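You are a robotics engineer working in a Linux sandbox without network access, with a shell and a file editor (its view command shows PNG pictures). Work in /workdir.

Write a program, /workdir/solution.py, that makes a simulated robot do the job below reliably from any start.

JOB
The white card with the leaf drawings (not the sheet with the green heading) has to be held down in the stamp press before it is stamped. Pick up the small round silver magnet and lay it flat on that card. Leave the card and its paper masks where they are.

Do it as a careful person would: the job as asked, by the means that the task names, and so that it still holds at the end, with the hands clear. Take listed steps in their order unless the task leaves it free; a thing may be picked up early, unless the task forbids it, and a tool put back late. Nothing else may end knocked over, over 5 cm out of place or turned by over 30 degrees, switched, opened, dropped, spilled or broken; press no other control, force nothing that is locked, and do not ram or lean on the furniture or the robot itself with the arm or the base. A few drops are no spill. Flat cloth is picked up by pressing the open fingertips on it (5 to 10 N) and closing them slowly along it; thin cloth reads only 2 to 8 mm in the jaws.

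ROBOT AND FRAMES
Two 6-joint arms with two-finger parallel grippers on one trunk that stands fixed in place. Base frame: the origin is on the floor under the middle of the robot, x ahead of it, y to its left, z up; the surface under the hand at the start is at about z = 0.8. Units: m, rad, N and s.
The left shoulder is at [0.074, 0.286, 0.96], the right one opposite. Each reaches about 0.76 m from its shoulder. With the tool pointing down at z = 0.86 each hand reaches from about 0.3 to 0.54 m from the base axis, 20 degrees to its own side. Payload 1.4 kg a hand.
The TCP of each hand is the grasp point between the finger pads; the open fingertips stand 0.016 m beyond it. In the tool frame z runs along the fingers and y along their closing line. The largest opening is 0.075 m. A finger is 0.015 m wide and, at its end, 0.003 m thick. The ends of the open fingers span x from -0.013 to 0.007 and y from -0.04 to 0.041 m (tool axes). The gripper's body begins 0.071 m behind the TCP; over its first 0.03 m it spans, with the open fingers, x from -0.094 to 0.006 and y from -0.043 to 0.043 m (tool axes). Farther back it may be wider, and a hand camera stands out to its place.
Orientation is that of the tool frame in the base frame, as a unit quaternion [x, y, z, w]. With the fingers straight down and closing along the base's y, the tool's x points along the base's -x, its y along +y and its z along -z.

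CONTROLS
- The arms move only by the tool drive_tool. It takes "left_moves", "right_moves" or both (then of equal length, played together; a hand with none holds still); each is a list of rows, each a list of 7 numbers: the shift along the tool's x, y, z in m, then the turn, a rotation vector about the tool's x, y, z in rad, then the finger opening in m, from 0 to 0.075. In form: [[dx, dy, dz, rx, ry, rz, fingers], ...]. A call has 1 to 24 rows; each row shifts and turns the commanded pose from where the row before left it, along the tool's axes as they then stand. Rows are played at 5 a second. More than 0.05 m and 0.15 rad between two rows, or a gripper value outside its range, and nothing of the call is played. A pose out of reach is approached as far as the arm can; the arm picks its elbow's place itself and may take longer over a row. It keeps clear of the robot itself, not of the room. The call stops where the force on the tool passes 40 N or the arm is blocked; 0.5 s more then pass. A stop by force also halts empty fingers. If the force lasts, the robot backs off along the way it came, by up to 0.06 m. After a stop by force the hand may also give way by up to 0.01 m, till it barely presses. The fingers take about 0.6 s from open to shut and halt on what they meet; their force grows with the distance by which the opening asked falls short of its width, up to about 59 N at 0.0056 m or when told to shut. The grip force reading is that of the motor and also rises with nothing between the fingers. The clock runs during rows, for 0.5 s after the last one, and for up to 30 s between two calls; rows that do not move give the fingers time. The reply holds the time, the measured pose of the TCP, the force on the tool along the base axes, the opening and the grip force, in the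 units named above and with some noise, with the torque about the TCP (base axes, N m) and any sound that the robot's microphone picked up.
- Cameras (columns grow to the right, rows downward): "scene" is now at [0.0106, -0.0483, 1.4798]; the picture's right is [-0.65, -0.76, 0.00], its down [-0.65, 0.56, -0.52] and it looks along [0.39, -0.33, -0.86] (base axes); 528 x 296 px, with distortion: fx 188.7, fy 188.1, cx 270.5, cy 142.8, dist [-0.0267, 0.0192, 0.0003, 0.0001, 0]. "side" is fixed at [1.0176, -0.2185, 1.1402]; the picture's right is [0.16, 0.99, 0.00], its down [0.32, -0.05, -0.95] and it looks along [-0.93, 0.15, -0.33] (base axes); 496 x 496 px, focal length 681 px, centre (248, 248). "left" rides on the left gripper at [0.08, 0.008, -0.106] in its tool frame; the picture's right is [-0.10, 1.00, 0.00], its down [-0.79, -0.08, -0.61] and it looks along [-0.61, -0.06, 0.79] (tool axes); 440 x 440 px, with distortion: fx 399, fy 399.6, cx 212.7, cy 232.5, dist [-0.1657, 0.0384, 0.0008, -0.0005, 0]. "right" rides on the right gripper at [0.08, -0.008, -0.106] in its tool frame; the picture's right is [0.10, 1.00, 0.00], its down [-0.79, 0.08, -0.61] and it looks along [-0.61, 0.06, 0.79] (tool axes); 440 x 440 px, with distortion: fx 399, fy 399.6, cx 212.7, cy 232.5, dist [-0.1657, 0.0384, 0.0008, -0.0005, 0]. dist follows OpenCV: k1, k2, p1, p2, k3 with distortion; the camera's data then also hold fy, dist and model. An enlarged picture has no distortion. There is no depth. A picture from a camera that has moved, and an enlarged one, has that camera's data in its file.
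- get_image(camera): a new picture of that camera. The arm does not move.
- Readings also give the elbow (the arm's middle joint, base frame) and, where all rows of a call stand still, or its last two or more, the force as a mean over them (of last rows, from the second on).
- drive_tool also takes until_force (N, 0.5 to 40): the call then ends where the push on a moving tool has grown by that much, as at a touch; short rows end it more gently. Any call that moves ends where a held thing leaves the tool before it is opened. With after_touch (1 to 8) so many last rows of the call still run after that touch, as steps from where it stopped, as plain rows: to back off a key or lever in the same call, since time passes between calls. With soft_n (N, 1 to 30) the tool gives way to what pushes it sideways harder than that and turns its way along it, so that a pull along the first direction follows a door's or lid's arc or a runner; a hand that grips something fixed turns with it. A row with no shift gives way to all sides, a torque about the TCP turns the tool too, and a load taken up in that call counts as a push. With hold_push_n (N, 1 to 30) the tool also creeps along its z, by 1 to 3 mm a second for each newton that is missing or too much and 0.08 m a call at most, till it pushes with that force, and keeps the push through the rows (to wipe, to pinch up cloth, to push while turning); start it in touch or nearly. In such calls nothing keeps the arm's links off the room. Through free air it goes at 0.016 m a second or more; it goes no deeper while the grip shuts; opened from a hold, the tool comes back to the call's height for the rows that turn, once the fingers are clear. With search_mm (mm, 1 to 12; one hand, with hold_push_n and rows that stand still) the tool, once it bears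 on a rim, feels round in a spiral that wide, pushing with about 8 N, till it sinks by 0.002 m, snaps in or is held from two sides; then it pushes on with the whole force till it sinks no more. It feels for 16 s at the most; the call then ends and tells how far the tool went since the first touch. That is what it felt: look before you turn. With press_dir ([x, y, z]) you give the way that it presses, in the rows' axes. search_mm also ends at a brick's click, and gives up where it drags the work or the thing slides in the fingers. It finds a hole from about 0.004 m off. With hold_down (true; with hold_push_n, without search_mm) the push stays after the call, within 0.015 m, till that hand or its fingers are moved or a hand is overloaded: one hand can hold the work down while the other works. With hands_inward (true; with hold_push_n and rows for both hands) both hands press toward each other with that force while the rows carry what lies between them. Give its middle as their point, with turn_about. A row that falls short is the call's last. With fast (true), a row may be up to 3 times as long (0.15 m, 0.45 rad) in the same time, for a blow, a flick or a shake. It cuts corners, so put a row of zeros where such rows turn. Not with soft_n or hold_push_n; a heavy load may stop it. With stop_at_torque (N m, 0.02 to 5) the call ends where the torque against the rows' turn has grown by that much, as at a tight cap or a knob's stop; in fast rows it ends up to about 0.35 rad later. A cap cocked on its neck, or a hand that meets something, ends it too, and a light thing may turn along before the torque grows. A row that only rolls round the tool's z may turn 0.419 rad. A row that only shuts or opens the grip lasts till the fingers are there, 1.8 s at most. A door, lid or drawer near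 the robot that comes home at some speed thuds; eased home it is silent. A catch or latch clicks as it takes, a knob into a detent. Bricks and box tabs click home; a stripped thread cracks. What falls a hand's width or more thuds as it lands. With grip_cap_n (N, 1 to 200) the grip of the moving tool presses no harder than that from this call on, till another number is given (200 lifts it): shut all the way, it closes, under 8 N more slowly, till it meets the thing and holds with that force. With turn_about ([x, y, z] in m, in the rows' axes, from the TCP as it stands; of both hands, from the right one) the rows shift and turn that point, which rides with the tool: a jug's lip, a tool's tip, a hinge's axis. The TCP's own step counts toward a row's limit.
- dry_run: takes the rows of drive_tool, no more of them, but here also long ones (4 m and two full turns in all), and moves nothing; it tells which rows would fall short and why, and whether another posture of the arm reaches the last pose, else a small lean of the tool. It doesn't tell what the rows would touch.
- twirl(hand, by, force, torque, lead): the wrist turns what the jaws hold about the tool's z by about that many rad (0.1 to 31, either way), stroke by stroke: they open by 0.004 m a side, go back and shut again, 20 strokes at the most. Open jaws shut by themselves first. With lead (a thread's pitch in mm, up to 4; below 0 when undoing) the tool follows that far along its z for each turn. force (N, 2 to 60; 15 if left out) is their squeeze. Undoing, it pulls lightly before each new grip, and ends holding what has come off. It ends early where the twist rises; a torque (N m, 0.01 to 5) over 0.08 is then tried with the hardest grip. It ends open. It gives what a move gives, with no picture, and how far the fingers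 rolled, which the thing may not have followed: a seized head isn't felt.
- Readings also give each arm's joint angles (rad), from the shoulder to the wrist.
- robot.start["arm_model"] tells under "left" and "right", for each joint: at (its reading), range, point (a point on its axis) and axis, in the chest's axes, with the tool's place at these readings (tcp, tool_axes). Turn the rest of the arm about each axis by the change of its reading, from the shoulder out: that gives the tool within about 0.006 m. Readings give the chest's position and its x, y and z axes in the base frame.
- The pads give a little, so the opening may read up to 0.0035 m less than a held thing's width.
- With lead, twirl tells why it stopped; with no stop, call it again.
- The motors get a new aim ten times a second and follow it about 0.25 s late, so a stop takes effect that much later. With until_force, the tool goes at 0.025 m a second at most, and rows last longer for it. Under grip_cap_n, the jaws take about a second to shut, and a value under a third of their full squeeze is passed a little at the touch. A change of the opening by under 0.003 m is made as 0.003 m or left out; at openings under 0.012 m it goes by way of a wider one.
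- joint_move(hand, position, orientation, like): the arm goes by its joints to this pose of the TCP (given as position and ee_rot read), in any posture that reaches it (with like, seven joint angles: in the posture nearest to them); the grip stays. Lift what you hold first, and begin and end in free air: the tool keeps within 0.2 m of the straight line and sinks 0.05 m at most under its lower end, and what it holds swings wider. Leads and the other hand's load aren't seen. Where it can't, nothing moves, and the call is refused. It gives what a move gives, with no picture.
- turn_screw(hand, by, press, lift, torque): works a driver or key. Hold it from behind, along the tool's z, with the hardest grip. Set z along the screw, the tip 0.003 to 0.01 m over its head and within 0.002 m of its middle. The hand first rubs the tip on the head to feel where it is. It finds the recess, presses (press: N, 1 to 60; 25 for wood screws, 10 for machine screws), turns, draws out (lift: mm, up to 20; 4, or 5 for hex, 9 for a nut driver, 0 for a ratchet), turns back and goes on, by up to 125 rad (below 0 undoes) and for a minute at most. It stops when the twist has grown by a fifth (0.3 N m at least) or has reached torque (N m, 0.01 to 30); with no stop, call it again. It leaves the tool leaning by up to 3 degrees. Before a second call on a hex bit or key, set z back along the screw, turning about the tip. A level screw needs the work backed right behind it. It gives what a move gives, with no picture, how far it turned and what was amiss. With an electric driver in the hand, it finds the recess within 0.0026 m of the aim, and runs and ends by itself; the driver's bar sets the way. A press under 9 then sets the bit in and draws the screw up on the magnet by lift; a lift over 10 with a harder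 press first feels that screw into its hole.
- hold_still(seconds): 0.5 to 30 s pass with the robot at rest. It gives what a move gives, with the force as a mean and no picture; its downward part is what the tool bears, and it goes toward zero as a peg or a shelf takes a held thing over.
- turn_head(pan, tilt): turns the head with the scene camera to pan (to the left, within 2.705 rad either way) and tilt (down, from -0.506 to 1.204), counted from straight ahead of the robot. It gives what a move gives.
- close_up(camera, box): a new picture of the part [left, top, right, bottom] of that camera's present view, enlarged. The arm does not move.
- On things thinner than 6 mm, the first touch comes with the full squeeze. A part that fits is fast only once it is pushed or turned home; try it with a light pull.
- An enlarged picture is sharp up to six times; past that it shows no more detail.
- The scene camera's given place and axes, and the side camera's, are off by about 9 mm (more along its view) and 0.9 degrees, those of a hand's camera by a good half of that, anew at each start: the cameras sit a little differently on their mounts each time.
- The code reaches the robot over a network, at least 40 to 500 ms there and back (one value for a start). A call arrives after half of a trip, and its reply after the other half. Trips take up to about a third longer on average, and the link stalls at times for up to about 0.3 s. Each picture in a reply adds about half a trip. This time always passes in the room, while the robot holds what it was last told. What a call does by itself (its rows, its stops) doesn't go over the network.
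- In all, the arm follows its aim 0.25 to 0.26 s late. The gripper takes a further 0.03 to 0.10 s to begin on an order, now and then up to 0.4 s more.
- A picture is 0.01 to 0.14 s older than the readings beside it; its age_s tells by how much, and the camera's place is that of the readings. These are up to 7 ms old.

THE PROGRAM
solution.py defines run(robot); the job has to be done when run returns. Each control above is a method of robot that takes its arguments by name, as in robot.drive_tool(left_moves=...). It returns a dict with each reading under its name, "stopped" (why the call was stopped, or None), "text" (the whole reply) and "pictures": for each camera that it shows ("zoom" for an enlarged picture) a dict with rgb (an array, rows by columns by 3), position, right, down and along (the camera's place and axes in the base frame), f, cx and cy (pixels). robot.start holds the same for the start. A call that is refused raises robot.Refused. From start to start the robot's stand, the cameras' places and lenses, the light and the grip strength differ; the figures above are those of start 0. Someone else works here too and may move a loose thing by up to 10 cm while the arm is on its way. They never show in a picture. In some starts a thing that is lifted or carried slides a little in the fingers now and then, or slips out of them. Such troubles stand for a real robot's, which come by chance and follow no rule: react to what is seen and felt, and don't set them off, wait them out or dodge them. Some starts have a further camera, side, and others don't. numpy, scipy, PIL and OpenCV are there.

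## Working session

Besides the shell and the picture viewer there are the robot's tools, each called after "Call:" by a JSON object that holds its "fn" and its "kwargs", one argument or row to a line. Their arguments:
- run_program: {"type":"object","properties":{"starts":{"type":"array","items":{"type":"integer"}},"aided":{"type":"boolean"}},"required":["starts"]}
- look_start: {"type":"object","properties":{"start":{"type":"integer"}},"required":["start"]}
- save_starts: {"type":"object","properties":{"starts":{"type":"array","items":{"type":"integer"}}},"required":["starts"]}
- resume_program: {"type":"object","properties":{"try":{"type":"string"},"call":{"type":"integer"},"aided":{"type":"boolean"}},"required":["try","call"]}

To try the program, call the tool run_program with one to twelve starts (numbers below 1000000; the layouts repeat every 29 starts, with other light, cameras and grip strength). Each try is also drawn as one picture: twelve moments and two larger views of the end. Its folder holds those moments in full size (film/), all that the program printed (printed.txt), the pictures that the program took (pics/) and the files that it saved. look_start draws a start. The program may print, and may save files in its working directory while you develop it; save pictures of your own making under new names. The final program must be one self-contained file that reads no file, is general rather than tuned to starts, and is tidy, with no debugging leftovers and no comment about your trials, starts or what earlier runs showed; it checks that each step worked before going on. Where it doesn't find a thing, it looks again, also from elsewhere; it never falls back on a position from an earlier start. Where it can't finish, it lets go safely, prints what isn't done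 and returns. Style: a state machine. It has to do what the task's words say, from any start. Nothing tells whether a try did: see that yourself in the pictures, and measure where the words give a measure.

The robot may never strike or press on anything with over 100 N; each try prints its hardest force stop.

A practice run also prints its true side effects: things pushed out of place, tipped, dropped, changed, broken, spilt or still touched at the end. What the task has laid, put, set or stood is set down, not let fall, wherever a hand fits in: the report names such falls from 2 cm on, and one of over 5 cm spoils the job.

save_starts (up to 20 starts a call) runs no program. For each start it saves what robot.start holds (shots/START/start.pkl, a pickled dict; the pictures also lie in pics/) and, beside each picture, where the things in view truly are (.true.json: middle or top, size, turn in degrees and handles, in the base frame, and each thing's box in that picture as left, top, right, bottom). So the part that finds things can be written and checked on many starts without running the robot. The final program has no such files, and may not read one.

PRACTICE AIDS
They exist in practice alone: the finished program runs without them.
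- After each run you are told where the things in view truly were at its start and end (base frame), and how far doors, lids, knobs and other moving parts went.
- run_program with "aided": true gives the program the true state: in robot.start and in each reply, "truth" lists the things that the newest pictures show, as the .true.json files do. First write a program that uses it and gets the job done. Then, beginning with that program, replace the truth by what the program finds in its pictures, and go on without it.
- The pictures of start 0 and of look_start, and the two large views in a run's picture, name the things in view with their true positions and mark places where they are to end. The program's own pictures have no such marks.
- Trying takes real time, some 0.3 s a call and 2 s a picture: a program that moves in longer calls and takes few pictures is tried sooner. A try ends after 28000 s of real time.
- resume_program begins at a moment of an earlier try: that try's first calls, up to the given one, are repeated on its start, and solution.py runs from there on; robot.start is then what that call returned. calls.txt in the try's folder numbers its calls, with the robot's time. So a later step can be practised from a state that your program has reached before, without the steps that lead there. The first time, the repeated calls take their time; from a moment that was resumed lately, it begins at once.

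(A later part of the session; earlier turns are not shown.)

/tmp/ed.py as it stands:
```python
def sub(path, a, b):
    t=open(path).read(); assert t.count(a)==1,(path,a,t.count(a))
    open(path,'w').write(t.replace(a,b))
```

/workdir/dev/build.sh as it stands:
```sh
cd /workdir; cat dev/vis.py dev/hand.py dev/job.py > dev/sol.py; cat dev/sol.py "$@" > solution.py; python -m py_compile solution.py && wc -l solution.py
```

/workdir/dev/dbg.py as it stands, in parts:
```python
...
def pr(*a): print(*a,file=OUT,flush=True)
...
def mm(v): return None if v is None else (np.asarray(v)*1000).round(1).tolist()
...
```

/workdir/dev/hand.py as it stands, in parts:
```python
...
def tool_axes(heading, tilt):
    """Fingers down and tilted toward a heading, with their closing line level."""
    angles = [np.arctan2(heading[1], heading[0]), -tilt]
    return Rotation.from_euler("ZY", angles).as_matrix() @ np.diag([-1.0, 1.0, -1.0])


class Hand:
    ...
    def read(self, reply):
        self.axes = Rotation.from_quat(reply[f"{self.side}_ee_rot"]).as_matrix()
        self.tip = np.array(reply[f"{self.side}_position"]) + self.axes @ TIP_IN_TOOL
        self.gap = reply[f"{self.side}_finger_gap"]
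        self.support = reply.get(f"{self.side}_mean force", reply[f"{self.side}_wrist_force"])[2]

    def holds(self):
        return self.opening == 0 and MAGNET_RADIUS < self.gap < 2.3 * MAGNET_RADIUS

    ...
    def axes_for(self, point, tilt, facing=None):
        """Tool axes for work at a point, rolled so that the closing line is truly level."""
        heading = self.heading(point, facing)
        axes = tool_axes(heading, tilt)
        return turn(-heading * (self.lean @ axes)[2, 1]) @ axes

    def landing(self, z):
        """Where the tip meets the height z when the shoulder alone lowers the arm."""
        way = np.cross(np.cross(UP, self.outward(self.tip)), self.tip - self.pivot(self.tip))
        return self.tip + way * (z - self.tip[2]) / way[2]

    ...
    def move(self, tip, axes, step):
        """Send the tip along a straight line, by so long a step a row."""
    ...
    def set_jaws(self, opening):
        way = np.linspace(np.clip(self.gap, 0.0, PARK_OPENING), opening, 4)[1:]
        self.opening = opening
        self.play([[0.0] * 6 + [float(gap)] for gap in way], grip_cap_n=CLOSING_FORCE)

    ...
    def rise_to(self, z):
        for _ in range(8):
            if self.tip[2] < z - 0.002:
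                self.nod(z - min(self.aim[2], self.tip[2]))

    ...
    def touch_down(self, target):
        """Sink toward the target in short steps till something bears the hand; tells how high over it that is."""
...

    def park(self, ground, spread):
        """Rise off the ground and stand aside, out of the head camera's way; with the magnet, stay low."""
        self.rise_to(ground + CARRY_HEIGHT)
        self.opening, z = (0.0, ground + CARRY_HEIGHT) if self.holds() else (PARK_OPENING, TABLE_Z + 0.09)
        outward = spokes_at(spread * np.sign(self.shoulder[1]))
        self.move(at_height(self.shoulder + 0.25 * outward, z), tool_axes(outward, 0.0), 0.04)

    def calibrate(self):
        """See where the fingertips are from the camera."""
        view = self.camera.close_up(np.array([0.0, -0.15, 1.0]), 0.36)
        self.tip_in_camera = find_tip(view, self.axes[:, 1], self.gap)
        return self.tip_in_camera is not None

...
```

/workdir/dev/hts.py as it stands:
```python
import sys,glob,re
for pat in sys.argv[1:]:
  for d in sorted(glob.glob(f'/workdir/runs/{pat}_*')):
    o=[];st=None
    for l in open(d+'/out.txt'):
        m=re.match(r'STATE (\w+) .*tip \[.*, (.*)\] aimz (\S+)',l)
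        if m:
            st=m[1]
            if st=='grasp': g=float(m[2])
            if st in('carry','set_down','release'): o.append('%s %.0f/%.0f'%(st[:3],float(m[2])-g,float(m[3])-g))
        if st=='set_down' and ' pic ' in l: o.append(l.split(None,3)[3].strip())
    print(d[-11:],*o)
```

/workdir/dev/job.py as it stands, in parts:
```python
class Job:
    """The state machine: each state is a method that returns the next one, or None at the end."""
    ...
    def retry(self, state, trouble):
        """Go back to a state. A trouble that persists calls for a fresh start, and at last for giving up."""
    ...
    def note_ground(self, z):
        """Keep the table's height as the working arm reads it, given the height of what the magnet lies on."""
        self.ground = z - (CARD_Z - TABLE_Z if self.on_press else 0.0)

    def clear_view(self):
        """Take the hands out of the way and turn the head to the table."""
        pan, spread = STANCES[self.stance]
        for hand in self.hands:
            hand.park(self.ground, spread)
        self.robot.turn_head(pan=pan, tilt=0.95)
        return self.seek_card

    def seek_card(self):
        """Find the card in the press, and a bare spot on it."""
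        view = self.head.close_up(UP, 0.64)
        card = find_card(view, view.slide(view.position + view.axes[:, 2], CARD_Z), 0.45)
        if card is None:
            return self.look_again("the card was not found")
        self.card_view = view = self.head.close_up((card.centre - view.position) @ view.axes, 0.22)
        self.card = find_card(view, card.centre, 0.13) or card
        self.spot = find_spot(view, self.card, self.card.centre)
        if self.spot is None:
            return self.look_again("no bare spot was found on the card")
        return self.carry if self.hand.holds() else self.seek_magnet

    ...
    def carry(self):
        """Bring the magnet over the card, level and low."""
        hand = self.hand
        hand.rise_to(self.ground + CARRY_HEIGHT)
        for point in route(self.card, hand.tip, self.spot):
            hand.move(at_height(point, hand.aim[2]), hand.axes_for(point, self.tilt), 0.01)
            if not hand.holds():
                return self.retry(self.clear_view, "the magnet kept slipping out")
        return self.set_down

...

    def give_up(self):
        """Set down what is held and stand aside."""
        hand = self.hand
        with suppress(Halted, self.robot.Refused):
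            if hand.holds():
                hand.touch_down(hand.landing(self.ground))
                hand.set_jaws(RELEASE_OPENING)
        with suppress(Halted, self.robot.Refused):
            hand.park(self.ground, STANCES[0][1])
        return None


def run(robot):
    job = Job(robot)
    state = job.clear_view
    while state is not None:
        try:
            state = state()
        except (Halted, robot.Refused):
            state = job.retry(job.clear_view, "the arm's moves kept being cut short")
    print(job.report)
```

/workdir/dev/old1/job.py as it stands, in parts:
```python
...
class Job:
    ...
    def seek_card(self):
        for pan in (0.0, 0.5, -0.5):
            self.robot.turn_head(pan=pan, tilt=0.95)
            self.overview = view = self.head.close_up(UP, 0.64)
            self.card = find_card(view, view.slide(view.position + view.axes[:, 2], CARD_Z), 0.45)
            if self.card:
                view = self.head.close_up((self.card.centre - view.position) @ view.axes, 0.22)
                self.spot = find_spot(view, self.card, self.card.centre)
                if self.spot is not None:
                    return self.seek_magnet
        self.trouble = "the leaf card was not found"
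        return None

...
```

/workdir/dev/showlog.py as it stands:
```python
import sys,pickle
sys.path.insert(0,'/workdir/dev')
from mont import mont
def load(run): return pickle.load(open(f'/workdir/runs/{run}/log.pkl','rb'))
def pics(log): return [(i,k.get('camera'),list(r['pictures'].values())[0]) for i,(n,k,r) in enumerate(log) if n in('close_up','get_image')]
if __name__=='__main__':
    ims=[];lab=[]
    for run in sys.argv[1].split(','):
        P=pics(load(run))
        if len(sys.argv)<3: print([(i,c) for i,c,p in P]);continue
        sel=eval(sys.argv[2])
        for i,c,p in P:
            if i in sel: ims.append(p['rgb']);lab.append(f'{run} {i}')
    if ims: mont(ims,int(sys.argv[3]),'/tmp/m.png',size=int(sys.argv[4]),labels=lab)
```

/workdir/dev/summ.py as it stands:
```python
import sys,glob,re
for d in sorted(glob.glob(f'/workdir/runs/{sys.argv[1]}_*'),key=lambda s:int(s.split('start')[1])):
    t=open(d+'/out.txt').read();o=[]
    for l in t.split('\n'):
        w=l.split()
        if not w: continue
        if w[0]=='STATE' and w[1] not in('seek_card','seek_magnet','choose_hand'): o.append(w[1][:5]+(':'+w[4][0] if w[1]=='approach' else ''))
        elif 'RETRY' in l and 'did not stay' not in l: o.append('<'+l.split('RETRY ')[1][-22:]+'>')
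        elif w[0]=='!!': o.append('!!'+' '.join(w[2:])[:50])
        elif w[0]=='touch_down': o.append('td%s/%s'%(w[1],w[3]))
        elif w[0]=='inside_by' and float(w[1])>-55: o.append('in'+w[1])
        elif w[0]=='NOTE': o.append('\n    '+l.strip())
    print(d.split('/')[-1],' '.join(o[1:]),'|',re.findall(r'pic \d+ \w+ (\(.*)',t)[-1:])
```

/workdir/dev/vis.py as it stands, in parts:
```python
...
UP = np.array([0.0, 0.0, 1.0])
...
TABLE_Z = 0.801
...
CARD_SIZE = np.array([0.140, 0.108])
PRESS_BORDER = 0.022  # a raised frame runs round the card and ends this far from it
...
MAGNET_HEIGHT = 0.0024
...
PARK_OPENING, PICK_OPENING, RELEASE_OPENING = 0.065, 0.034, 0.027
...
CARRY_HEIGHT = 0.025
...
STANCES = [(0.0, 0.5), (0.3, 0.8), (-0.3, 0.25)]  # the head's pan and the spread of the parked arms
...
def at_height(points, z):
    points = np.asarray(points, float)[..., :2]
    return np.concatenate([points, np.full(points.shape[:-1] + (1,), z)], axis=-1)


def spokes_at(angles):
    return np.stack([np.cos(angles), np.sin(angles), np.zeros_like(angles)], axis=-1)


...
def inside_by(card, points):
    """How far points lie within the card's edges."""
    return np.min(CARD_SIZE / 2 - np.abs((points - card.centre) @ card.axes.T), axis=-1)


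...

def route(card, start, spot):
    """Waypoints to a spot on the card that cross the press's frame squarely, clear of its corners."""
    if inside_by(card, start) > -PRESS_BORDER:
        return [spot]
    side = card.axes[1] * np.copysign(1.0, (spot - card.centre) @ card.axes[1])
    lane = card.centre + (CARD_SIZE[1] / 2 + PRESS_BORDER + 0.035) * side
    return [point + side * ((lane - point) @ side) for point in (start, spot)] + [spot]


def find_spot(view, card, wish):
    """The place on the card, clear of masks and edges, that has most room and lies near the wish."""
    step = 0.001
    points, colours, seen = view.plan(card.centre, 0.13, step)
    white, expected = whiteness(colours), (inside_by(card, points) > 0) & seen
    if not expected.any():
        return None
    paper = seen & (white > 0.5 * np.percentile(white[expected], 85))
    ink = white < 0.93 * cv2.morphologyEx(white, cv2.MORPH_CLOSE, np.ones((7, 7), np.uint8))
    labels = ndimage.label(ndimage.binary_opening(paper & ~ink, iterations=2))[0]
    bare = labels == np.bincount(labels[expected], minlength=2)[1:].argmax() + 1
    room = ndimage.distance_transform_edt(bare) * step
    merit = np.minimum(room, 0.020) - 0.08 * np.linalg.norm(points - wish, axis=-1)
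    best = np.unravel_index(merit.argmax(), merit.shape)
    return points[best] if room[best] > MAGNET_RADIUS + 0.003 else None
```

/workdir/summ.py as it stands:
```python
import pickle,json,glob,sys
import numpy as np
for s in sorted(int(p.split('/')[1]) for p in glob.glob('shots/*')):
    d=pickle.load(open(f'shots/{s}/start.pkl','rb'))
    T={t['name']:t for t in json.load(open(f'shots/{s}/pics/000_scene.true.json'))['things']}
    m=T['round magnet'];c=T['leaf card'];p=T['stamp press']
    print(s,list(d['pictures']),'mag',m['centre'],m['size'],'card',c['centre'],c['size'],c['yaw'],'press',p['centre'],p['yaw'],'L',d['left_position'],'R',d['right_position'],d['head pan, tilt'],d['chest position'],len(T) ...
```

Call:
{"fn": "run_program", "kwargs": {
  "starts": [24,35,34,21],
  "aided": true
}}

```text
start 24: the program ran to its end; ended at 474 s after 276 calls; force stops 0; side effects: none; picture: runs/019_start24/film.png
truly, at the start (base frame, m): round magnet middle [0.55, 0.05, 0.803], turned -90.0 degrees; leaf card middle [0.43, -0.065, 0.809], turned -90.0 degrees; big acorn mask middle [0.376, -0.041, 0.808], turned -90.0 degrees; slim acorn mask middle [0.399, -0.052, 0.808], turned -90.0 degrees; round acorn mask middle [0.409, -0.071, 0.808], turned -90.0 degrees; beech leaf mask middle [0.429, -0.094, 0.809], turned -90.0 degrees; stamp press middle [0.43, -0.072, 0.808], turned -90.0 degrees; birch leaf mask middle [0.443, -0.055, 0.809], turned -90.0 degrees; maple leaf mask middle [0.474, -0.086, 0.809], turned -90.0 degrees; clear press lid middle [0.43, -0.232, 0.811], turned to 180.6 degrees (shut 0.0, open 180.0); rust card base middle [0.565, 0.325, 0.8], turned -93.0 degrees; bone folder middle [0.576, 0.412, 0.803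], turned -2.0 degrees
truly, at the end (base frame, m): round magnet middle [0.411, -0.033, 0.81], turned -106.0 degrees; leaf card middle [0.43, -0.065, 0.809], turned -90.0 degrees; scrap dish middle [0.525, -0.415, 0.815], turned -90.0 degrees; clear press lid middle [0.43, -0.232, 0.811], turned to 180.6 degrees (shut 0.0, open 180.0); rust card base middle [0.565, 0.325, 0.8], turned -93.0 degrees; bone folder middle [0.576, 0.412, 0.803], turned -2.0 degrees; scoring board middle [0.58, 0.505, 0.805], turned -90.0 degrees; white card offcut middle [0.525, 0.625, 0.8], turned -111.0 degrees; bent tweezers middle [0.577, -0.268, 0.81], turned 7.0 degrees; tweezers leg middle [0.573, -0.261, 0.807], turned to -0.0 degrees (shut 0.0, open 4.0); woodgrain stamp middle [0.62, -0.318, 0.804], turned -87.0 degrees; beech leaf mask middle [0.429, -0.094, 0.809], turned -90.0 degrees; brown card offcut middle [0.55, 0.665, 0.8], turned -76.0 degrees; round acorn mask middle [0.408, -0.071, 0.808], turned -90.0 degrees; stamp press middle [0.43, -0.072, 0.808], turned -90.0 degrees; maple leaf mask middle [0.474, -0.086, 0.809], turned -90.0 degrees
truly, parts that move: clear press lid turns from 0 (shut) to 180 (open) degrees: 180.6 at the start, 180.6 to 180.6 on the way, 180.6 at the end; tweezers leg turns from 0 (shut) to 4 (open) degrees: -0 at the start, -0 to -0 on the way, -0 at the end
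Done: the magnet lies flat on the leaf card.

start 35: the program ran to its end; ended at 345 s after 253 calls; force stops 0; side effects: none; picture: runs/019_start35/film.png
truly, at the start (base frame, m): round magnet middle [0.55, -0.05, 0.803], turned -90.0 degrees; leaf card middle [0.43, -0.165, 0.809], turned -90.0 degrees; round acorn mask middle [0.409, -0.171, 0.808], turned -90.0 degrees; big acorn mask middle [0.376, -0.141, 0.808], turned -90.0 degrees; slim acorn mask middle [0.399, -0.152, 0.808], turned -90.0 degrees; beech leaf mask middle [0.429, -0.194, 0.809], turned -90.0 degrees; stamp press middle [0.43, -0.172, 0.808], turned -90.0 degrees; clear press lid middle [0.43, -0.332, 0.811], turned to 180.6 degrees (shut 0.0, open 180.0); birch leaf mask middle [0.443, -0.155, 0.809], turned -90.0 degrees; maple leaf mask middle [0.474, -0.186, 0.809], turned -90.0 degrees; white card offcut middle [0.525, 0.525, 0.8], turned -111.0 degrees; scoring board middle [0.58, 0.405, 0.805], turned -90.0 degrees; brown card offcut middle [0.55, 0.565, 0.8], turned -76.0 degrees; bone folder middle [0.576, 0.312, 0.803], turned -2.0 degrees; rust card base middle [0.565, 0.225, 0.8], turned -93.0 degrees; scrap dish middle [0.525, -0.515, 0.815], turned -90.0 degrees
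truly, at the end (base frame, m): round magnet middle [0.412, -0.132, 0.81], turned -89.0 degrees; leaf card middle [0.43, -0.165, 0.808], turned -90.0 degrees; clear press lid middle [0.43, -0.331, 0.811], turned to 180.6 degrees (shut 0.0, open 180.0); scrap dish middle [0.525, -0.515, 0.815], turned -90.0 degrees; beech leaf mask middle [0.429, -0.194, 0.809], turned -90.0 degrees; white card offcut middle [0.525, 0.525, 0.8], turned -111.0 degrees; round acorn mask middle [0.408, -0.171, 0.808], turned -90.0 degrees; bent tweezers middle [0.577, -0.367, 0.81], turned 7.0 degrees; slim acorn mask middle [0.399, -0.152, 0.808], turned -90.0 degrees; stamp press middle [0.43, -0.172, 0.808], turned -90.0 degrees; big acorn mask middle [0.376, -0.14, 0.808], turned -90.0 degrees; tweezers leg middle [0.573, -0.361, 0.807], turned to -0.0 degrees (shut 0.0, open 4.0); maple leaf mask middle [0.474, -0.185, 0.809], turned -90.0 degrees; scoring board middle [0.58, 0.405, 0.805], turned -90.0 degrees; brown card offcut middle [0.55, 0.565, 0.8], turned -76.0 degrees; birch leaf mask middle [0.443, -0.155, 0.809], turned -90.0 degrees
truly, parts that move: clear press lid turns from 0 (shut) to 180 (open) degrees: 180.6 at the start, 180.6 to 180.6 on the way, 180.6 at the end; tweezers leg turns from 0 (shut) to 4 (open) degrees: -0 at the start, -0 to -0 on the way, -0 at the end
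Done: the magnet lies flat on the leaf card.

start 34: the program ran to its end; ended at 515 s after 309 calls; force stops 0; side effects: none; picture: runs/019_start34/film.png
truly, at the start (base frame, m): round magnet middle [0.55, 0.05, 0.803], turned -90.0 degrees; leaf card middle [0.43, -0.065, 0.809], turned -90.0 degrees; big acorn mask middle [0.376, -0.041, 0.808], turned -90.0 degrees; round acorn mask middle [0.409, -0.071, 0.808], turned -90.0 degrees; slim acorn mask middle [0.399, -0.052, 0.808], turned -90.0 degrees; beech leaf mask middle [0.429, -0.094, 0.809], turned -90.0 degrees; stamp press middle [0.43, -0.072, 0.808], turned -90.0 degrees; clear press lid middle [0.43, -0.232, 0.811], turned to 180.6 degrees (shut 0.0, open 180.0); birch leaf mask middle [0.443, -0.055, 0.809], turned -90.0 degrees; maple leaf mask middle [0.474, -0.086, 0.809], turned -90.0 degrees; rust card base middle [0.565, 0.325, 0.8], turned -93.0 degrees; scrap dish middle [0.525, -0.415, 0.815], turned -90.0 degrees; bone folder middle [0.576, 0.412, 0.803], turned -2.0 degrees; black craft mat middle [0.713, -0.063, 0.801], turned -90.0 degrees
truly, at the end (base frame, m): round magnet middle [0.415, -0.029, 0.81], turned -107.0 degrees; leaf card middle [0.431, -0.065, 0.809], turned -90.0 degrees; clear press lid middle [0.43, -0.232, 0.811], turned to 180.6 degrees (shut 0.0, open 180.0); scrap dish middle [0.525, -0.415, 0.815], turned -90.0 degrees; bone folder middle [0.576, 0.412, 0.803], turned -2.0 degrees; rust card base middle [0.565, 0.325, 0.8], turned -93.0 degrees; bent tweezers middle [0.577, -0.267, 0.81], turned 7.0 degrees; scoring board middle [0.58, 0.505, 0.805], turned -90.0 degrees; white card offcut middle [0.525, 0.625, 0.8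], turned -111.0 degrees; tweezers leg middle [0.573, -0.261, 0.807], turned to -0.0 degrees (shut 0.0, open 4.0); woodgrain stamp middle [0.62, -0.318, 0.804], turned -87.0 degrees; beech leaf mask middle [0.43, -0.094, 0.809], turned -90.0 degrees; round acorn mask middle [0.409, -0.071, 0.808], turned -90.0 degrees; brown card offcut middle [0.55, 0.665, 0.8], turned -76.0 degrees; stamp press middle [0.43, -0.072, 0.808], turned -90.0 degrees; maple leaf mask middle [0.474, -0.086, 0.809], turned -90.0 degrees
truly, parts that move: clear press lid turns from 0 (shut) to 180 (open) degrees: 180.6 at the start, 180.6 to 180.6 on the way, 180.6 at the end; tweezers leg turns from 0 (shut) to 4 (open) degrees: -0 at the start, -0 to -0 on the way, -0 at the end
Done: the magnet lies flat on the leaf card.

start 21: the program ran to its end; ended at 456 s after 274 calls; force stops 0; side effects: none; picture: runs/019_start21/film.png
truly, at the start (base frame, m): round magnet middle [0.55, 0.05, 0.803], turned -90.0 degrees; leaf card middle [0.43, -0.065, 0.809], turned -90.0 degrees; big acorn mask middle [0.376, -0.041, 0.808], turned -90.0 degrees; round acorn mask middle [0.409, -0.071, 0.808], turned -90.0 degrees; slim acorn mask middle [0.399, -0.052, 0.808], turned -90.0 degrees; beech leaf mask middle [0.429, -0.094, 0.809], turned -90.0 degrees; stamp press middle [0.43, -0.072, 0.808], turned -90.0 degrees; clear press lid middle [0.43, -0.232, 0.811], turned to 180.6 degrees (shut 0.0, open 180.0); birch leaf mask middle [0.443, -0.055, 0.809], turned -90.0 degrees; maple leaf mask middle [0.474, -0.086, 0.809], turned -90.0 degrees; tweezers leg middle [0.573, -0.261, 0.807], turned to -0.0 degrees (shut 0.0, open 4.0); scrap dish middle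 [0.525, -0.415, 0.815], turned -90.0 degrees; rust card base middle [0.565, 0.325, 0.8], turned -93.0 degrees; woodgrain stamp middle [0.62, -0.318, 0.804], turned -87.0 degrees; bone folder middle [0.576, 0.412, 0.803], turned -2.0 degrees; black craft mat middle [0.713, -0.063, 0.801], turned -90.0 degrees
truly, at the end (base frame, m): round magnet middle [0.404, -0.027, 0.81], turned -107.0 degrees; leaf card middle [0.43, -0.066, 0.809], turned -90.0 degrees; clear press lid middle [0.43, -0.233, 0.811], turned to 180.6 degrees (shut 0.0, open 180.0); scrap dish middle [0.525, -0.415, 0.815], turned -90.0 degrees; rust card base middle [0.565, 0.325, 0.8], turned -93.0 degrees; bent tweezers middle [0.577, -0.267, 0.81], turned 7.0 degrees; bone folder middle [0.576, 0.412, 0.803], turned -2.0 degrees; tweezers leg middle [0.573, -0.261, 0.807], turned to -0.0 degrees (shut 0.0, open 4.0); scoring board middle [0.58, 0.505, 0.805], turned -90.0 degrees; white card offcut middle [0.525, 0.625, 0.8], turned -111.0 degrees; beech leaf mask middle [0.429, -0.095, 0.809], turned -90.0 degrees; woodgrain stamp middle [0.62, -0.318, 0.804], turned -87.0 degrees; round acorn mask middle [0.409, -0.072, 0.808], turned -90.0 degrees; brown card offcut middle [0.55, 0.665, 0.8], turned -76.0 degrees; stamp press middle [0.43, -0.074, 0.808], turned -90.0 degrees; maple leaf mask middle [0.474, -0.087, 0.809], turned -90.0 degrees
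truly, parts that move: clear press lid turns from 0 (shut) to 180 (open) degrees: 180.6 at the start, 180.6 to 180.6 on the way, 180.6 at the end; tweezers leg turns from 0 (shut) to 4 (open) degrees: -0 at the start, -0 to -0 on the way, -0 at the end
Done: the magnet lies flat on the leaf card.
```

```bash
cd /workdir; python dev/summ.py 019 | sed 's/appro:/A:/g; s/desce strad //g; s/ card \[[^]]*\]//; s/\/3[0-9.]*//g' | cut -c1-500; python dev/lifts.py 019 | cut -c5-; python dev/hts.py 019
```

```text
019_start21 A:l td-1.5 grasp td0.3/17.4 
    NOTE cycle clear A:l td-1.4 grasp td-0.5/17.4 
    NOTE cycle clear A:l td-1.6 grasp td2.8/17.4 
    NOTE cycle clear A:l td-0.1 grasp td-0.8/17.4 
    NOTE cycle clear A:l td0.3 grasp carry set_d td-1.4/17.4 relea clear in15.0 | ['([0.404, -0.027, 0.81], 1)']
019_start24 A:l td-0.7 grasp td-0.5/17.5 
    NOTE cycle clear A:l td-1.1 grasp td-0.2/17.5 
    NOTE cycle clear A:l td-1.2 grasp td1.1/17.5 
    NOTE cycle clear A:l td-1.1 grasp !!stopped in row 11 (left hand): the held thing left <s kept being cut short> clear A:l td-1.0 grasp td-0.4/17.5 
    NOTE cycle clear A:l td-1.4 grasp carry set_d td-1.0/17.5 relea clear in21.0 | ['([0.411, -0.033, 0.81], 1)']
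019_start34 A:l td-1.6 grasp td-0.0/17.4 
    NOTE cycle clear A:l td-1.2 <ept missing the magnet> strad td-0.5 grasp td-0.1/17.4 
    NOTE cycle clear A:l td-0.8 grasp td2.4/17.4 
    NOTE cycle clear A:l td-0.7 grasp td-0.5/17.4 
    NOTE cycle clear A:l td-0.9 grasp carry set_d td-0.3/17.4 relea clear in18.2 | ['([0.415, -0.029, 0.81], 1)']
019_start35 A:r td-2.6 grasp td0.5/17.3 
    NOTE cycle clear A:r td-2.6 grasp td-0.1/17.2 
    NOTE cycle clear A:r td-3.2 grasp td-0.5/17.2 
    NOTE cycle clear A:r td-2.7 grasp !!stopped in row 7 (right hand): the held thing left <s kept being cut short> clear A:r td-2.5 grasp carry set_d td-3.1/17.3 relea clear in19.6 | ['([0.412, -0.132, 0.81], 1)']
start21 l tilt 28 z 803 size -1.9 slid -2.4 side  0.8 tipshift  0.8  0.5 mag  0.5 gaps [17.8 17.4 17.4 17.4] 
start21 l tilt 28 z 803 size -1.0 slid -2.1 side  0.1 tipshift  1.0  0.4 mag  0.9 gaps [17.6 17.4 17.4 17.4] 
start21 l tilt 25 z 803 size -0.6 slid -1.5 side  1.1 tipshift  1.4  0.0 mag  0.4 gaps [17.6 17.4 17.4 17.4] 
start21 l tilt 40 z 803 size -2.2 slid -3.1 side  0.6 tipshift  2.5 -0.2 mag  0.5 gaps [17.6 17.4 17.4 17.4] 
start21 l tilt 30 z 803 size -2.0 slid -2.9 side -0.1 tipshift  1.0 -2.4 mag  0.9 gaps [17.6 17.4 17.4 17.4] 
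start24 l tilt 26 z 803 size -1.2 slid -1.7 side -0.6 tipshift  1.2  0.9 mag  0.0 gaps [17.9 17.5 17.5 17.5] 
start24 l tilt 27 z 803 size -0.5 slid -0.5 side -0.6 tipshift  1.0  2.2 mag  0.7 gaps [17.5 17.5 17.5 17.5] 
start24 l tilt 25 z 803 size -0.5 slid -0.7 side  0.4 tipshift  1.9  1.0 mag -0.4 gaps [17.5 17.5 17.5 17.5] 
start24 l tilt 38 z 803 size -0.6 slid -1.4 side -1.7 tipshift  1.7  0.6 mag  1.4 gaps [17.5 17.5  0.8  0.8] LEFT@2
start24 l tilt 36 z 803 size -1.0 slid -1.7 side  0.6 tipshift  0.9  0.5 mag  0.5 gaps [17.5 17.5 17.5 17.5] 
start24 l tilt 26 z 803 size -1.5 slid -2.0 side  0.2 tipshift  0.6  0.9 mag  0.5 gaps [17.5 17.5 17.5 17.5] 
start34 l tilt 27 z 803 size -1.6 slid -2.0 side -1.2 tipshift  0.9 -0.8 mag  0.0 gaps [17.7 17.4 17.4 17.4] 
start34 l tilt 28 z 803 size -1.1 slid -0.8 side  0.0 tipshift  0.4 -0.2 mag  0.9 gaps [17.7 17.4 17.4 17.4] 
start34 l tilt 24 z 803 size -1.8 slid -1.9 side -0.7 tipshift  1.5  0.1 mag -0.4 gaps [17.4 17.4 17.4 17.4] 
start34 l tilt 40 z 803 size -1.8 slid -2.7 side -0.8 tipshift  1.8 -1.1 mag  0.0 gaps [17.7 17.4 17.4 17.4] 
start34 l tilt 29 z 803 size  0.1 slid  0.1 side -1.5 tipshift  2.4 -0.7 mag  2.7 gaps [17.4 17.4 17.4 17.4] 
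start35 r tilt 27 z 803 size -1.6 slid -0.1 side -0.9 tipshift  3.7  0.6 mag  2.7 gaps [17.5 17.3 17.3 17.3] 
start35 r tilt 33 z 803 size -0.4 slid  0.4 side -1.0 tipshift  1.5  1.2 mag  1.4 gaps [17.4 17.2 17.2 17.2] 
start35 r tilt 31 z 803 size -1.1 slid  1.0 side -0.5 tipshift  3.3 -0.3 mag  2.8 gaps [17.5 17.2 17.2 17.2] 
start35 r tilt 34 z 803 size  0.1 slid  1.0 side -1.9 tipshift  1.8  0.4 mag  1.7 gaps [17.4 17.2 17.2 17.2] LEFT@4
start35 r tilt 26 z 803 size -0.9 slid  0.5 side -0.5 tipshift  3.2  1.1 mag  3.2 gaps [17.5 17.3 17.3 17.3] 
019_start21 car 30/34 set 40/34 ([0.404, -0.014, 0.843], 3) rel 6/-8
019_start24 car 23/36 set 36/36 ([0.409, -0.028, 0.838], 1) rel 7/-3
019_start34 car 26/33 set 41/33 ([0.408, -0.01, 0.843], 4) rel 8/-12
019_start35 car 25/36 set 32/36 ([0.407, -0.133, 0.836], 1) rel 5/-2
```

```bash
cd /workdir && python - <<'E'
import sys;sys.path.insert(0,'/tmp')
from ed import sub
v='dev/vis.py';j='dev/job.py';h='dev/hand.py'
t=open(v).read()
a=t.index('def route');b=t.index('def find_spot')
t=t[:a]+'''def route(card, start, end):
    """Waypoints to a place over the card that cross the press's frame squarely, clear of its corners."""
    if inside_by(card, start) > -PRESS_BORDER:
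        return [end]
    side = card.axes[1] * np.copysign(1.0, (end - card.centre) @ card.axes[1])
    lane = card.centre + (CARD_SIZE[1] / 2 + PRESS_BORDER + 0.035) * side
    return [at_height(point + side * ((lane - point) @ side), start[2]) for point in (start, end)] + [end]


'''+t[b:]
open(v,'w').write(t)
sub(j,'''route(self.card, hand.tip, self.spot):
            hand.move(at_height(point, hand.aim[2]), hand''','''route(self.card, hand.aim, at_height(self.spot, self.ground + CARRY_HEIGHT)):
            hand.move(point, hand''')
sub(h,'(0.0, ground + CARRY_HEIGHT) if self.holds()','(0.0, ground + 0.04) if self.holds()')
E
cat > dev/exp12.py <<'E'
# rarely used paths
_init=Job.__init__;_set=Job.set_down;_n=[0];_seekc=Job.seek_card
def layout(job):
    return {-.065:0,-.165:1,-.015:2}[round([t for t in job.robot.start['truth'] if t['name']=='leaf card'][0]['centre'][1],3)]
def init(job,robot):
    _init(job,robot)
    for s in (1,2):
        job.stance=s;job.clear_view()
        for h in job.hands: pr('NOTE stance',s,h.side,h.calibrate(),mm(h.tip_in_camera));h.tip_in_camera=None
    job.stance=[1,2,0][layout(job)]
Job.__init__=init
def set_down(job):
    _n[0]+=1
    if _n[0]==1: pr('NOTE park while holding');return job.retry(job.clear_view,'test')
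    if layout(job)==2: job.report='gave up (test)';return job.give_up
    return _set(job)
Job.set_down=set_down
E
bash dev/build.sh dev/dbg.py dev/exp12.py
```

```text
815 solution.py
```

Call:
{"fn": "run_program", "kwargs": {
  "starts": [25,29,30],
  "aided": true
}}

```text
start 25: the program ran to its end; ended at 216 s after 140 calls; force stops 0; side effects: magnet on the floor; magnet was dropped, not set down; round magnet was let fall 79 cm into its place; picture: runs/020_start25/film.png
truly, at the start (base frame, m): round magnet middle [0.55, 0.05, 0.803], turned -90.0 degrees; leaf card middle [0.43, -0.065, 0.809], turned -90.0 degrees; big acorn mask middle [0.376, -0.041, 0.808], turned -90.0 degrees; round acorn mask middle [0.409, -0.071, 0.808], turned -90.0 degrees; slim acorn mask middle [0.399, -0.052, 0.808], turned -90.0 degrees; beech leaf mask middle [0.429, -0.094, 0.809], turned -90.0 degrees; stamp press middle [0.43, -0.072, 0.808], turned -90.0 degrees; birch leaf mask middle [0.443, -0.055, 0.809], turned -90.0 degrees; clear press lid middle [0.43, -0.232, 0.811], turned to 180.6 degrees (shut 0.0, open 180.0); maple leaf mask middle [0.474, -0.086, 0.809], turned -90.0 degrees; tweezers leg middle [0.573, -0.261, 0.807], turned to -0.0 degrees (shut 0.0, open 4.0); scrap dish middle [0.525, -0.415, 0.815], turned -90.0 degrees; woodgrain stamp middle [0.62, -0.318, 0.804], turned -87.0 degrees; rust card base middle [0.565, 0.325, 0.8], turned -93.0 degrees; black craft mat middle [0.713, -0.063, 0.801], turned -90.0 degrees
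truly, at the end (base frame, m): round magnet middle [0.173, 0.321, 0.001], turned -43.0 degrees; leaf card middle [0.43, -0.065, 0.809], turned -90.0 degrees; scrap dish middle [0.525, -0.415, 0.815], turned -90.0 degrees; clear press lid middle [0.43, -0.232, 0.811], turned to 180.6 degrees (shut 0.0, open 180.0); rust card base middle [0.565, 0.325, 0.8], turned -93.0 degrees; bent tweezers middle [0.577, -0.267, 0.81], turned 7.0 degrees; bone folder middle [0.576, 0.412, 0.803], turned -2.0 degrees; tweezers leg middle [0.573, -0.261, 0.807], turned to -0.0 degrees (shut 0.0, open 4.0); big acorn mask middle [0.376, -0.041, 0.808], turned -90.0 degrees; woodgrain stamp middle [0.62, -0.318, 0.804], turned -87.0 degrees; scoring board middle [0.58, 0.505, 0.805], turned -90.0 degrees; slim acorn mask middle [0.399, -0.052, 0.808], turned -90.0 degrees; beech leaf mask middle [0.429, -0.094, 0.809], turned -90.0 degrees; white card offcut middle [0.525, 0.625, 0.8], turned -111.0 degrees
truly, parts that move: clear press lid turns from 0 (shut) to 180 (open) degrees: 180.6 at the start, 180.6 to 180.6 on the way, 180.6 at the end; tweezers leg turns from 0 (shut) to 4 (open) degrees: -0 at the start, -0 to -0 on the way, -0 at the end; embossing folder flap turns from 0 (shut) to 108 (open) degrees: -0 at the start, -0 to -0 on the way, -0 at the end
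Not done: the magnet was not seen to lie on the leaf card; the arm's moves kept being cut short.

start 29: the program ran to its end; ended at 106 s after 77 calls; force stops 0; side effects: none; picture: runs/020_start29/film.png
truly, at the start (base frame, m): round magnet middle [0.55, -0.05, 0.803], turned -90.0 degrees; leaf card middle [0.43, -0.165, 0.809], turned -90.0 degrees; big acorn mask middle [0.376, -0.141, 0.808], turned -90.0 degrees; round acorn mask middle [0.409, -0.171, 0.808], turned -90.0 degrees; slim acorn mask middle [0.399, -0.152, 0.808], turned -90.0 degrees; beech leaf mask middle [0.429, -0.194, 0.809], turned -90.0 degrees; stamp press middle [0.43, -0.172, 0.808], turned -90.0 degrees; birch leaf mask middle [0.443, -0.155, 0.809], turned -90.0 degrees; clear press lid middle [0.43, -0.332, 0.811], turned to 180.6 degrees (shut 0.0, open 180.0); maple leaf mask middle [0.474, -0.186, 0.809], turned -90.0 degrees; rust card base middle [0.565, 0.225, 0.8], turned -93.0 degrees; scrap dish middle [0.525, -0.515, 0.815], turned -90.0 degrees; woodgrain stamp middle [0.62, -0.418, 0.804], turned -87.0 degrees; bone folder middle [0.576, 0.312, 0.803], turned -2.0 degrees; black craft mat middle [0.713, -0.163, 0.801], turned -90.0 degrees
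truly, at the end (base frame, m): round magnet middle [0.409, -0.132, 0.81], turned -92.0 degrees; leaf card middle [0.43, -0.165, 0.809], turned -90.0 degrees; clear press lid middle [0.43, -0.333, 0.811], turned to 180.6 degrees (shut 0.0, open 180.0); beech leaf mask middle [0.429, -0.195, 0.809], turned -90.0 degrees; round acorn mask middle [0.408, -0.172, 0.808], turned -90.0 degrees; slim acorn mask middle [0.399, -0.153, 0.808], turned -90.0 degrees; stamp press middle [0.429, -0.174, 0.808], turned -90.0 degrees; big acorn mask middle [0.376, -0.142, 0.808], turned -90.0 degrees; maple leaf mask middle [0.474, -0.186, 0.809], turned -90.0 degrees; birch leaf mask middle [0.443, -0.156, 0.809], turned -90.0 degrees; bent tweezers middle [0.577, -0.367, 0.81], turned 7.0 degrees; scrap dish middle [0.525, -0.515, 0.815], turned -90.0 degrees; tweezers leg middle [0.573, -0.361, 0.807], turned to -0.0 degrees (shut 0.0, open 4.0); white card offcut middle [0.525, 0.525, 0.8], turned -111.0 degrees; scoring board middle [0.58, 0.405, 0.805], turned -90.0 degrees; bone folder middle [0.576, 0.312, 0.803], turned -2.0 degrees
truly, parts that move: clear press lid turns from 0 (shut) to 180 (open) degrees: 180.6 at the start, 180.6 to 180.6 on the way, 180.6 at the end; embossing folder flap turns from 0 (shut) to 108 (open) degrees: -0 at the start, -0 to -0 on the way, -0 at the end; embosser platform slides from 0 (shut) to 220 (open) mm: 0 at the start, 0 to 0 on the way, 0 at the end; tweezers leg turns from 0 (shut) to 4 (open) degrees: -0 at the start, -0 to -0 on the way, -0 at the end; embosser crank turns from 0 (shut) to 1445 (open) degrees: 0 at the start, 0 to 0 on the way, 0 at the end
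Done: the magnet lies flat on the leaf card.

start 30: the program ran to its end; ended at 117 s after 68 calls; force stops 0; side effects: none; picture: runs/020_start30/film.png
truly, at the start (base frame, m): round magnet middle [0.55, 0.1, 0.803], turned -90.0 degrees; leaf card middle [0.43, -0.015, 0.809], turned -90.0 degrees; clear press lid middle [0.43, -0.182, 0.811], turned to 180.6 degrees (shut 0.0, open 180.0); round acorn mask middle [0.409, -0.021, 0.808], turned -90.0 degrees; beech leaf mask middle [0.429, -0.044, 0.809], turned -90.0 degrees; big acorn mask middle [0.376, 0.009, 0.808], turned -90.0 degrees; slim acorn mask middle [0.399, -0.002, 0.808], turned -90.0 degrees; stamp press middle [0.43, -0.022, 0.808], turned -90.0 degrees; birch leaf mask middle [0.443, -0.005, 0.809], turned -90.0 degrees; maple leaf mask middle [0.474, -0.036, 0.809], turned -90.0 degrees; bent tweezers middle [0.577, -0.217, 0.81], turned 7.0 degrees; tweezers leg middle [0.573, -0.211, 0.807], turned to -0.0 degrees (shut 0.0, open 4.0); scrap dish middle [0.525, -0.365, 0.815], turned -90.0 degrees; rust card base middle [0.565, 0.375, 0.8], turned -93.0 degrees; woodgrain stamp middle [0.62, -0.268, 0.804], turned -87.0 degrees
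truly, at the end (base frame, m): round magnet middle [0.435, 0.025, 0.81], turned -104.0 degrees; leaf card middle [0.43, -0.014, 0.809], turned -90.0 degrees; scrap dish middle [0.525, -0.365, 0.815], turned -90.0 degrees; clear press lid middle [0.43, -0.182, 0.811], turned to 180.6 degrees (shut 0.0, open 180.0); rust card base middle [0.565, 0.375, 0.8], turned -93.0 degrees; bone folder middle [0.576, 0.462, 0.803], turned -2.0 degrees; scoring board middle [0.58, 0.555, 0.805], turned -90.0 degrees; bent tweezers middle [0.577, -0.217, 0.81], turned 7.0 degrees; white card offcut middle [0.525, 0.675, 0.8], turned -111.0 degrees; tweezers leg middle [0.573, -0.211, 0.807], turned to -0.0 degrees (shut 0.0, open 4.0); woodgrain stamp middle [0.62, -0.268, 0.804], turned -87.0 degrees; brown card offcut middle [0.55, 0.715, 0.8], turned -76.0 degrees; beech leaf mask middle [0.43, -0.043, 0.809], turned -90.0 degrees; big acorn mask middle [0.376, 0.01, 0.808], turned -90.0 degrees; round acorn mask middle [0.409, -0.02, 0.808], turned -90.0 degrees; slim acorn mask middle [0.399, -0.001, 0.808], turned -90.0 degrees
truly, parts that move: clear press lid turns from 0 (shut) to 180 (open) degrees: 180.6 at the start, 180.6 to 180.6 on the way, 180.6 at the end; tweezers leg turns from 0 (shut) to 4 (open) degrees: -0 at the start, -0 to -0 on the way, -0 at the end
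gave up (test)
```

```bash
cd /workdir; python dev/summ.py 020 | sed 's/appro:/A:/g; s/desce strad //g; s/ card \[[^]]*\]//; s/\/3[0-9.]*//g' | cut -c1-500; python dev/hts.py 020; grep -h find_tip runs/020_start30/out.txt | tail -1
```

```text
020_start25 
    NOTE stance 1 left True [-3.6, -15.0, 135.7] 
    NOTE stance 1 right True [-2.3, -21.5, 134.1] clear 
    NOTE stance 2 left True [-3.7, -14.9, 135.9] 
    NOTE stance 2 right True [-2.3, -21.5, 134.3] clear A:l td-2.0 grasp carry 
    NOTE park while holding <test> clear carry <s kept being cut short> clear carry <s kept being cut short> clear carry <s kept being cut short> clear carry <s kept being cut short> clear carry <s kept being cut short> clear carry <s kept being cut short> clear carry <s kept being cut short> clear carry <s kept being cut short> clear carry <s kept being cut short> give_ td-20.5/17.3 !!None ['heard: thud'] | ['([0.241, 0.464, 0.85], 26)']
020_start29 
    NOTE stance 1 left True [-0.3, -21.0, 136.0] 
    NOTE stance 1 right True [-1.7, -14.3, 143.6] clear 
    NOTE stance 2 left True [-0.4, -21.0, 135.9] 
    NOTE stance 2 right True [-1.6, -14.3, 143.3] clear A:r td-2.0 grasp carry 
    NOTE park while holding <test> clear carry set_d td-3.0/17.3 relea clear in19.6 | ['([0.409, -0.132, 0.81], 1)']
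020_start30 
    NOTE stance 1 left True [-0.8, -21.8, 148.5] 
    NOTE stance 1 right True [1.6, -19.2, 144.7] clear 
    NOTE stance 2 left True [-0.7, -21.8, 148.6] 
    NOTE stance 2 right True [1.7, -19.2, 144.8] clear A:l td-1.7 grasp carry 
    NOTE park while holding <test> clear carry give_ td7.2/17.3 | ['([0.278, 0.412, 0.848], 24)']
020_start25 car 27/37 car 36/40 car 41/40 car 39/40 car 40/40 car 40/40 car 40/40 car 39/40 car 39/40 car 39/40
020_start29 car 24/37 car 42/40 set 21/25 ([0.418, -0.135, 0.826], 1) rel 5/-6
020_start30 car 24/35 car 41/40
    find_tip [-0.8, -21.8, 148.5]
```

```bash
cd /workdir && python - <<'E'
import sys;sys.path.insert(0,'/tmp')
from ed import sub
v='dev/vis.py';j='dev/job.py';h='dev/hand.py'
t=open(h).read()
a=t.index('    def park');b=t.index('    def calibrate')
t=t[:a]+'''    def park(self, ground, spread):
        """Rise off the ground, open the jaws and stand aside, out of the head camera's way."""
        self.rise_to(ground + CARRY_HEIGHT)
        if self.opening != PARK_OPENING:
            self.set_jaws(PARK_OPENING)
        outward = spokes_at(spread * np.sign(self.shoulder[1]))
        self.move(at_height(self.shoulder + 0.25 * outward, TABLE_Z + 0.09), tool_axes(outward, 0.0), 0.04)

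'''+t[b:]
open(h,'w').write(t)
sub(j,'''        """Take the hands out of the way and turn the head to the table."""
''','''        """Take the empty hands out of the way and turn the head to the table."""
        if self.hand.holds():
            return self.put_back
''')
sub(j,'return self.carry if self.hand.holds() else self.seek_magnet','return self.seek_magnet')
t=open(j).read()
a=t.index('    def give_up');b=t.index('def run(')
t=t[:a]+'''    def put_back(self):
        """Return the magnet to where it lay, so that a fresh start is possible."""
        hand, place = self.hand, self.magnet - MAGNET_HEIGHT * UP
        hand.rise_to(self.ground + CARRY_HEIGHT)
        hand.move(at_height(place, hand.tip[2] + 0.01), hand.axes_for(place, self.tilt, self.facing), 0.01)
        hand.touch_down(place)
        hand.set_jaws(RELEASE_OPENING)
        self.note_ground(hand.tip[2])
        return self.clear_view

    def give_up(self):
        """Lower what is held onto what lies beneath it, let go and stand aside."""
        hand = self.hand
        with suppress(Halted, self.robot.Refused):
            if hand.holds():
                hand.touch_down(hand.landing(self.ground))
        with suppress(Halted, self.robot.Refused):
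            if hand.holds():
                hand.set_jaws(RELEASE_OPENING)
            hand.park(self.ground, STANCES[0][1])
        return None


'''+t[b:]
open(j,'w').write(t)
E
cat > dev/exp12.py <<'E'
# rarely used paths
_init=Job.__init__;_set=Job.set_down;_n=[0]
def layout(job):
    return {-.065:0,-.165:1,-.015:2}[round([t for t in job.robot.start['truth'] if t['name']=='leaf card'][0]['centre'][1],3)]
def init(job,robot):
    _init(job,robot);job.stance=[1,1,2][layout(job)]
Job.__init__=init
def set_down(job):
    _n[0]+=1
    if _n[0]==1: pr('NOTE fresh start while holding');return job.retry(job.clear_view,'test')
    if _n[0]==2: pr('NOTE wrong ground');job.ground+=[.012,-.012,.012][layout(job)]
    return _set(job)
Job.set_down=set_down
E
bash dev/build.sh dev/dbg.py dev/exp12.py
```

```text
825 solution.py
```

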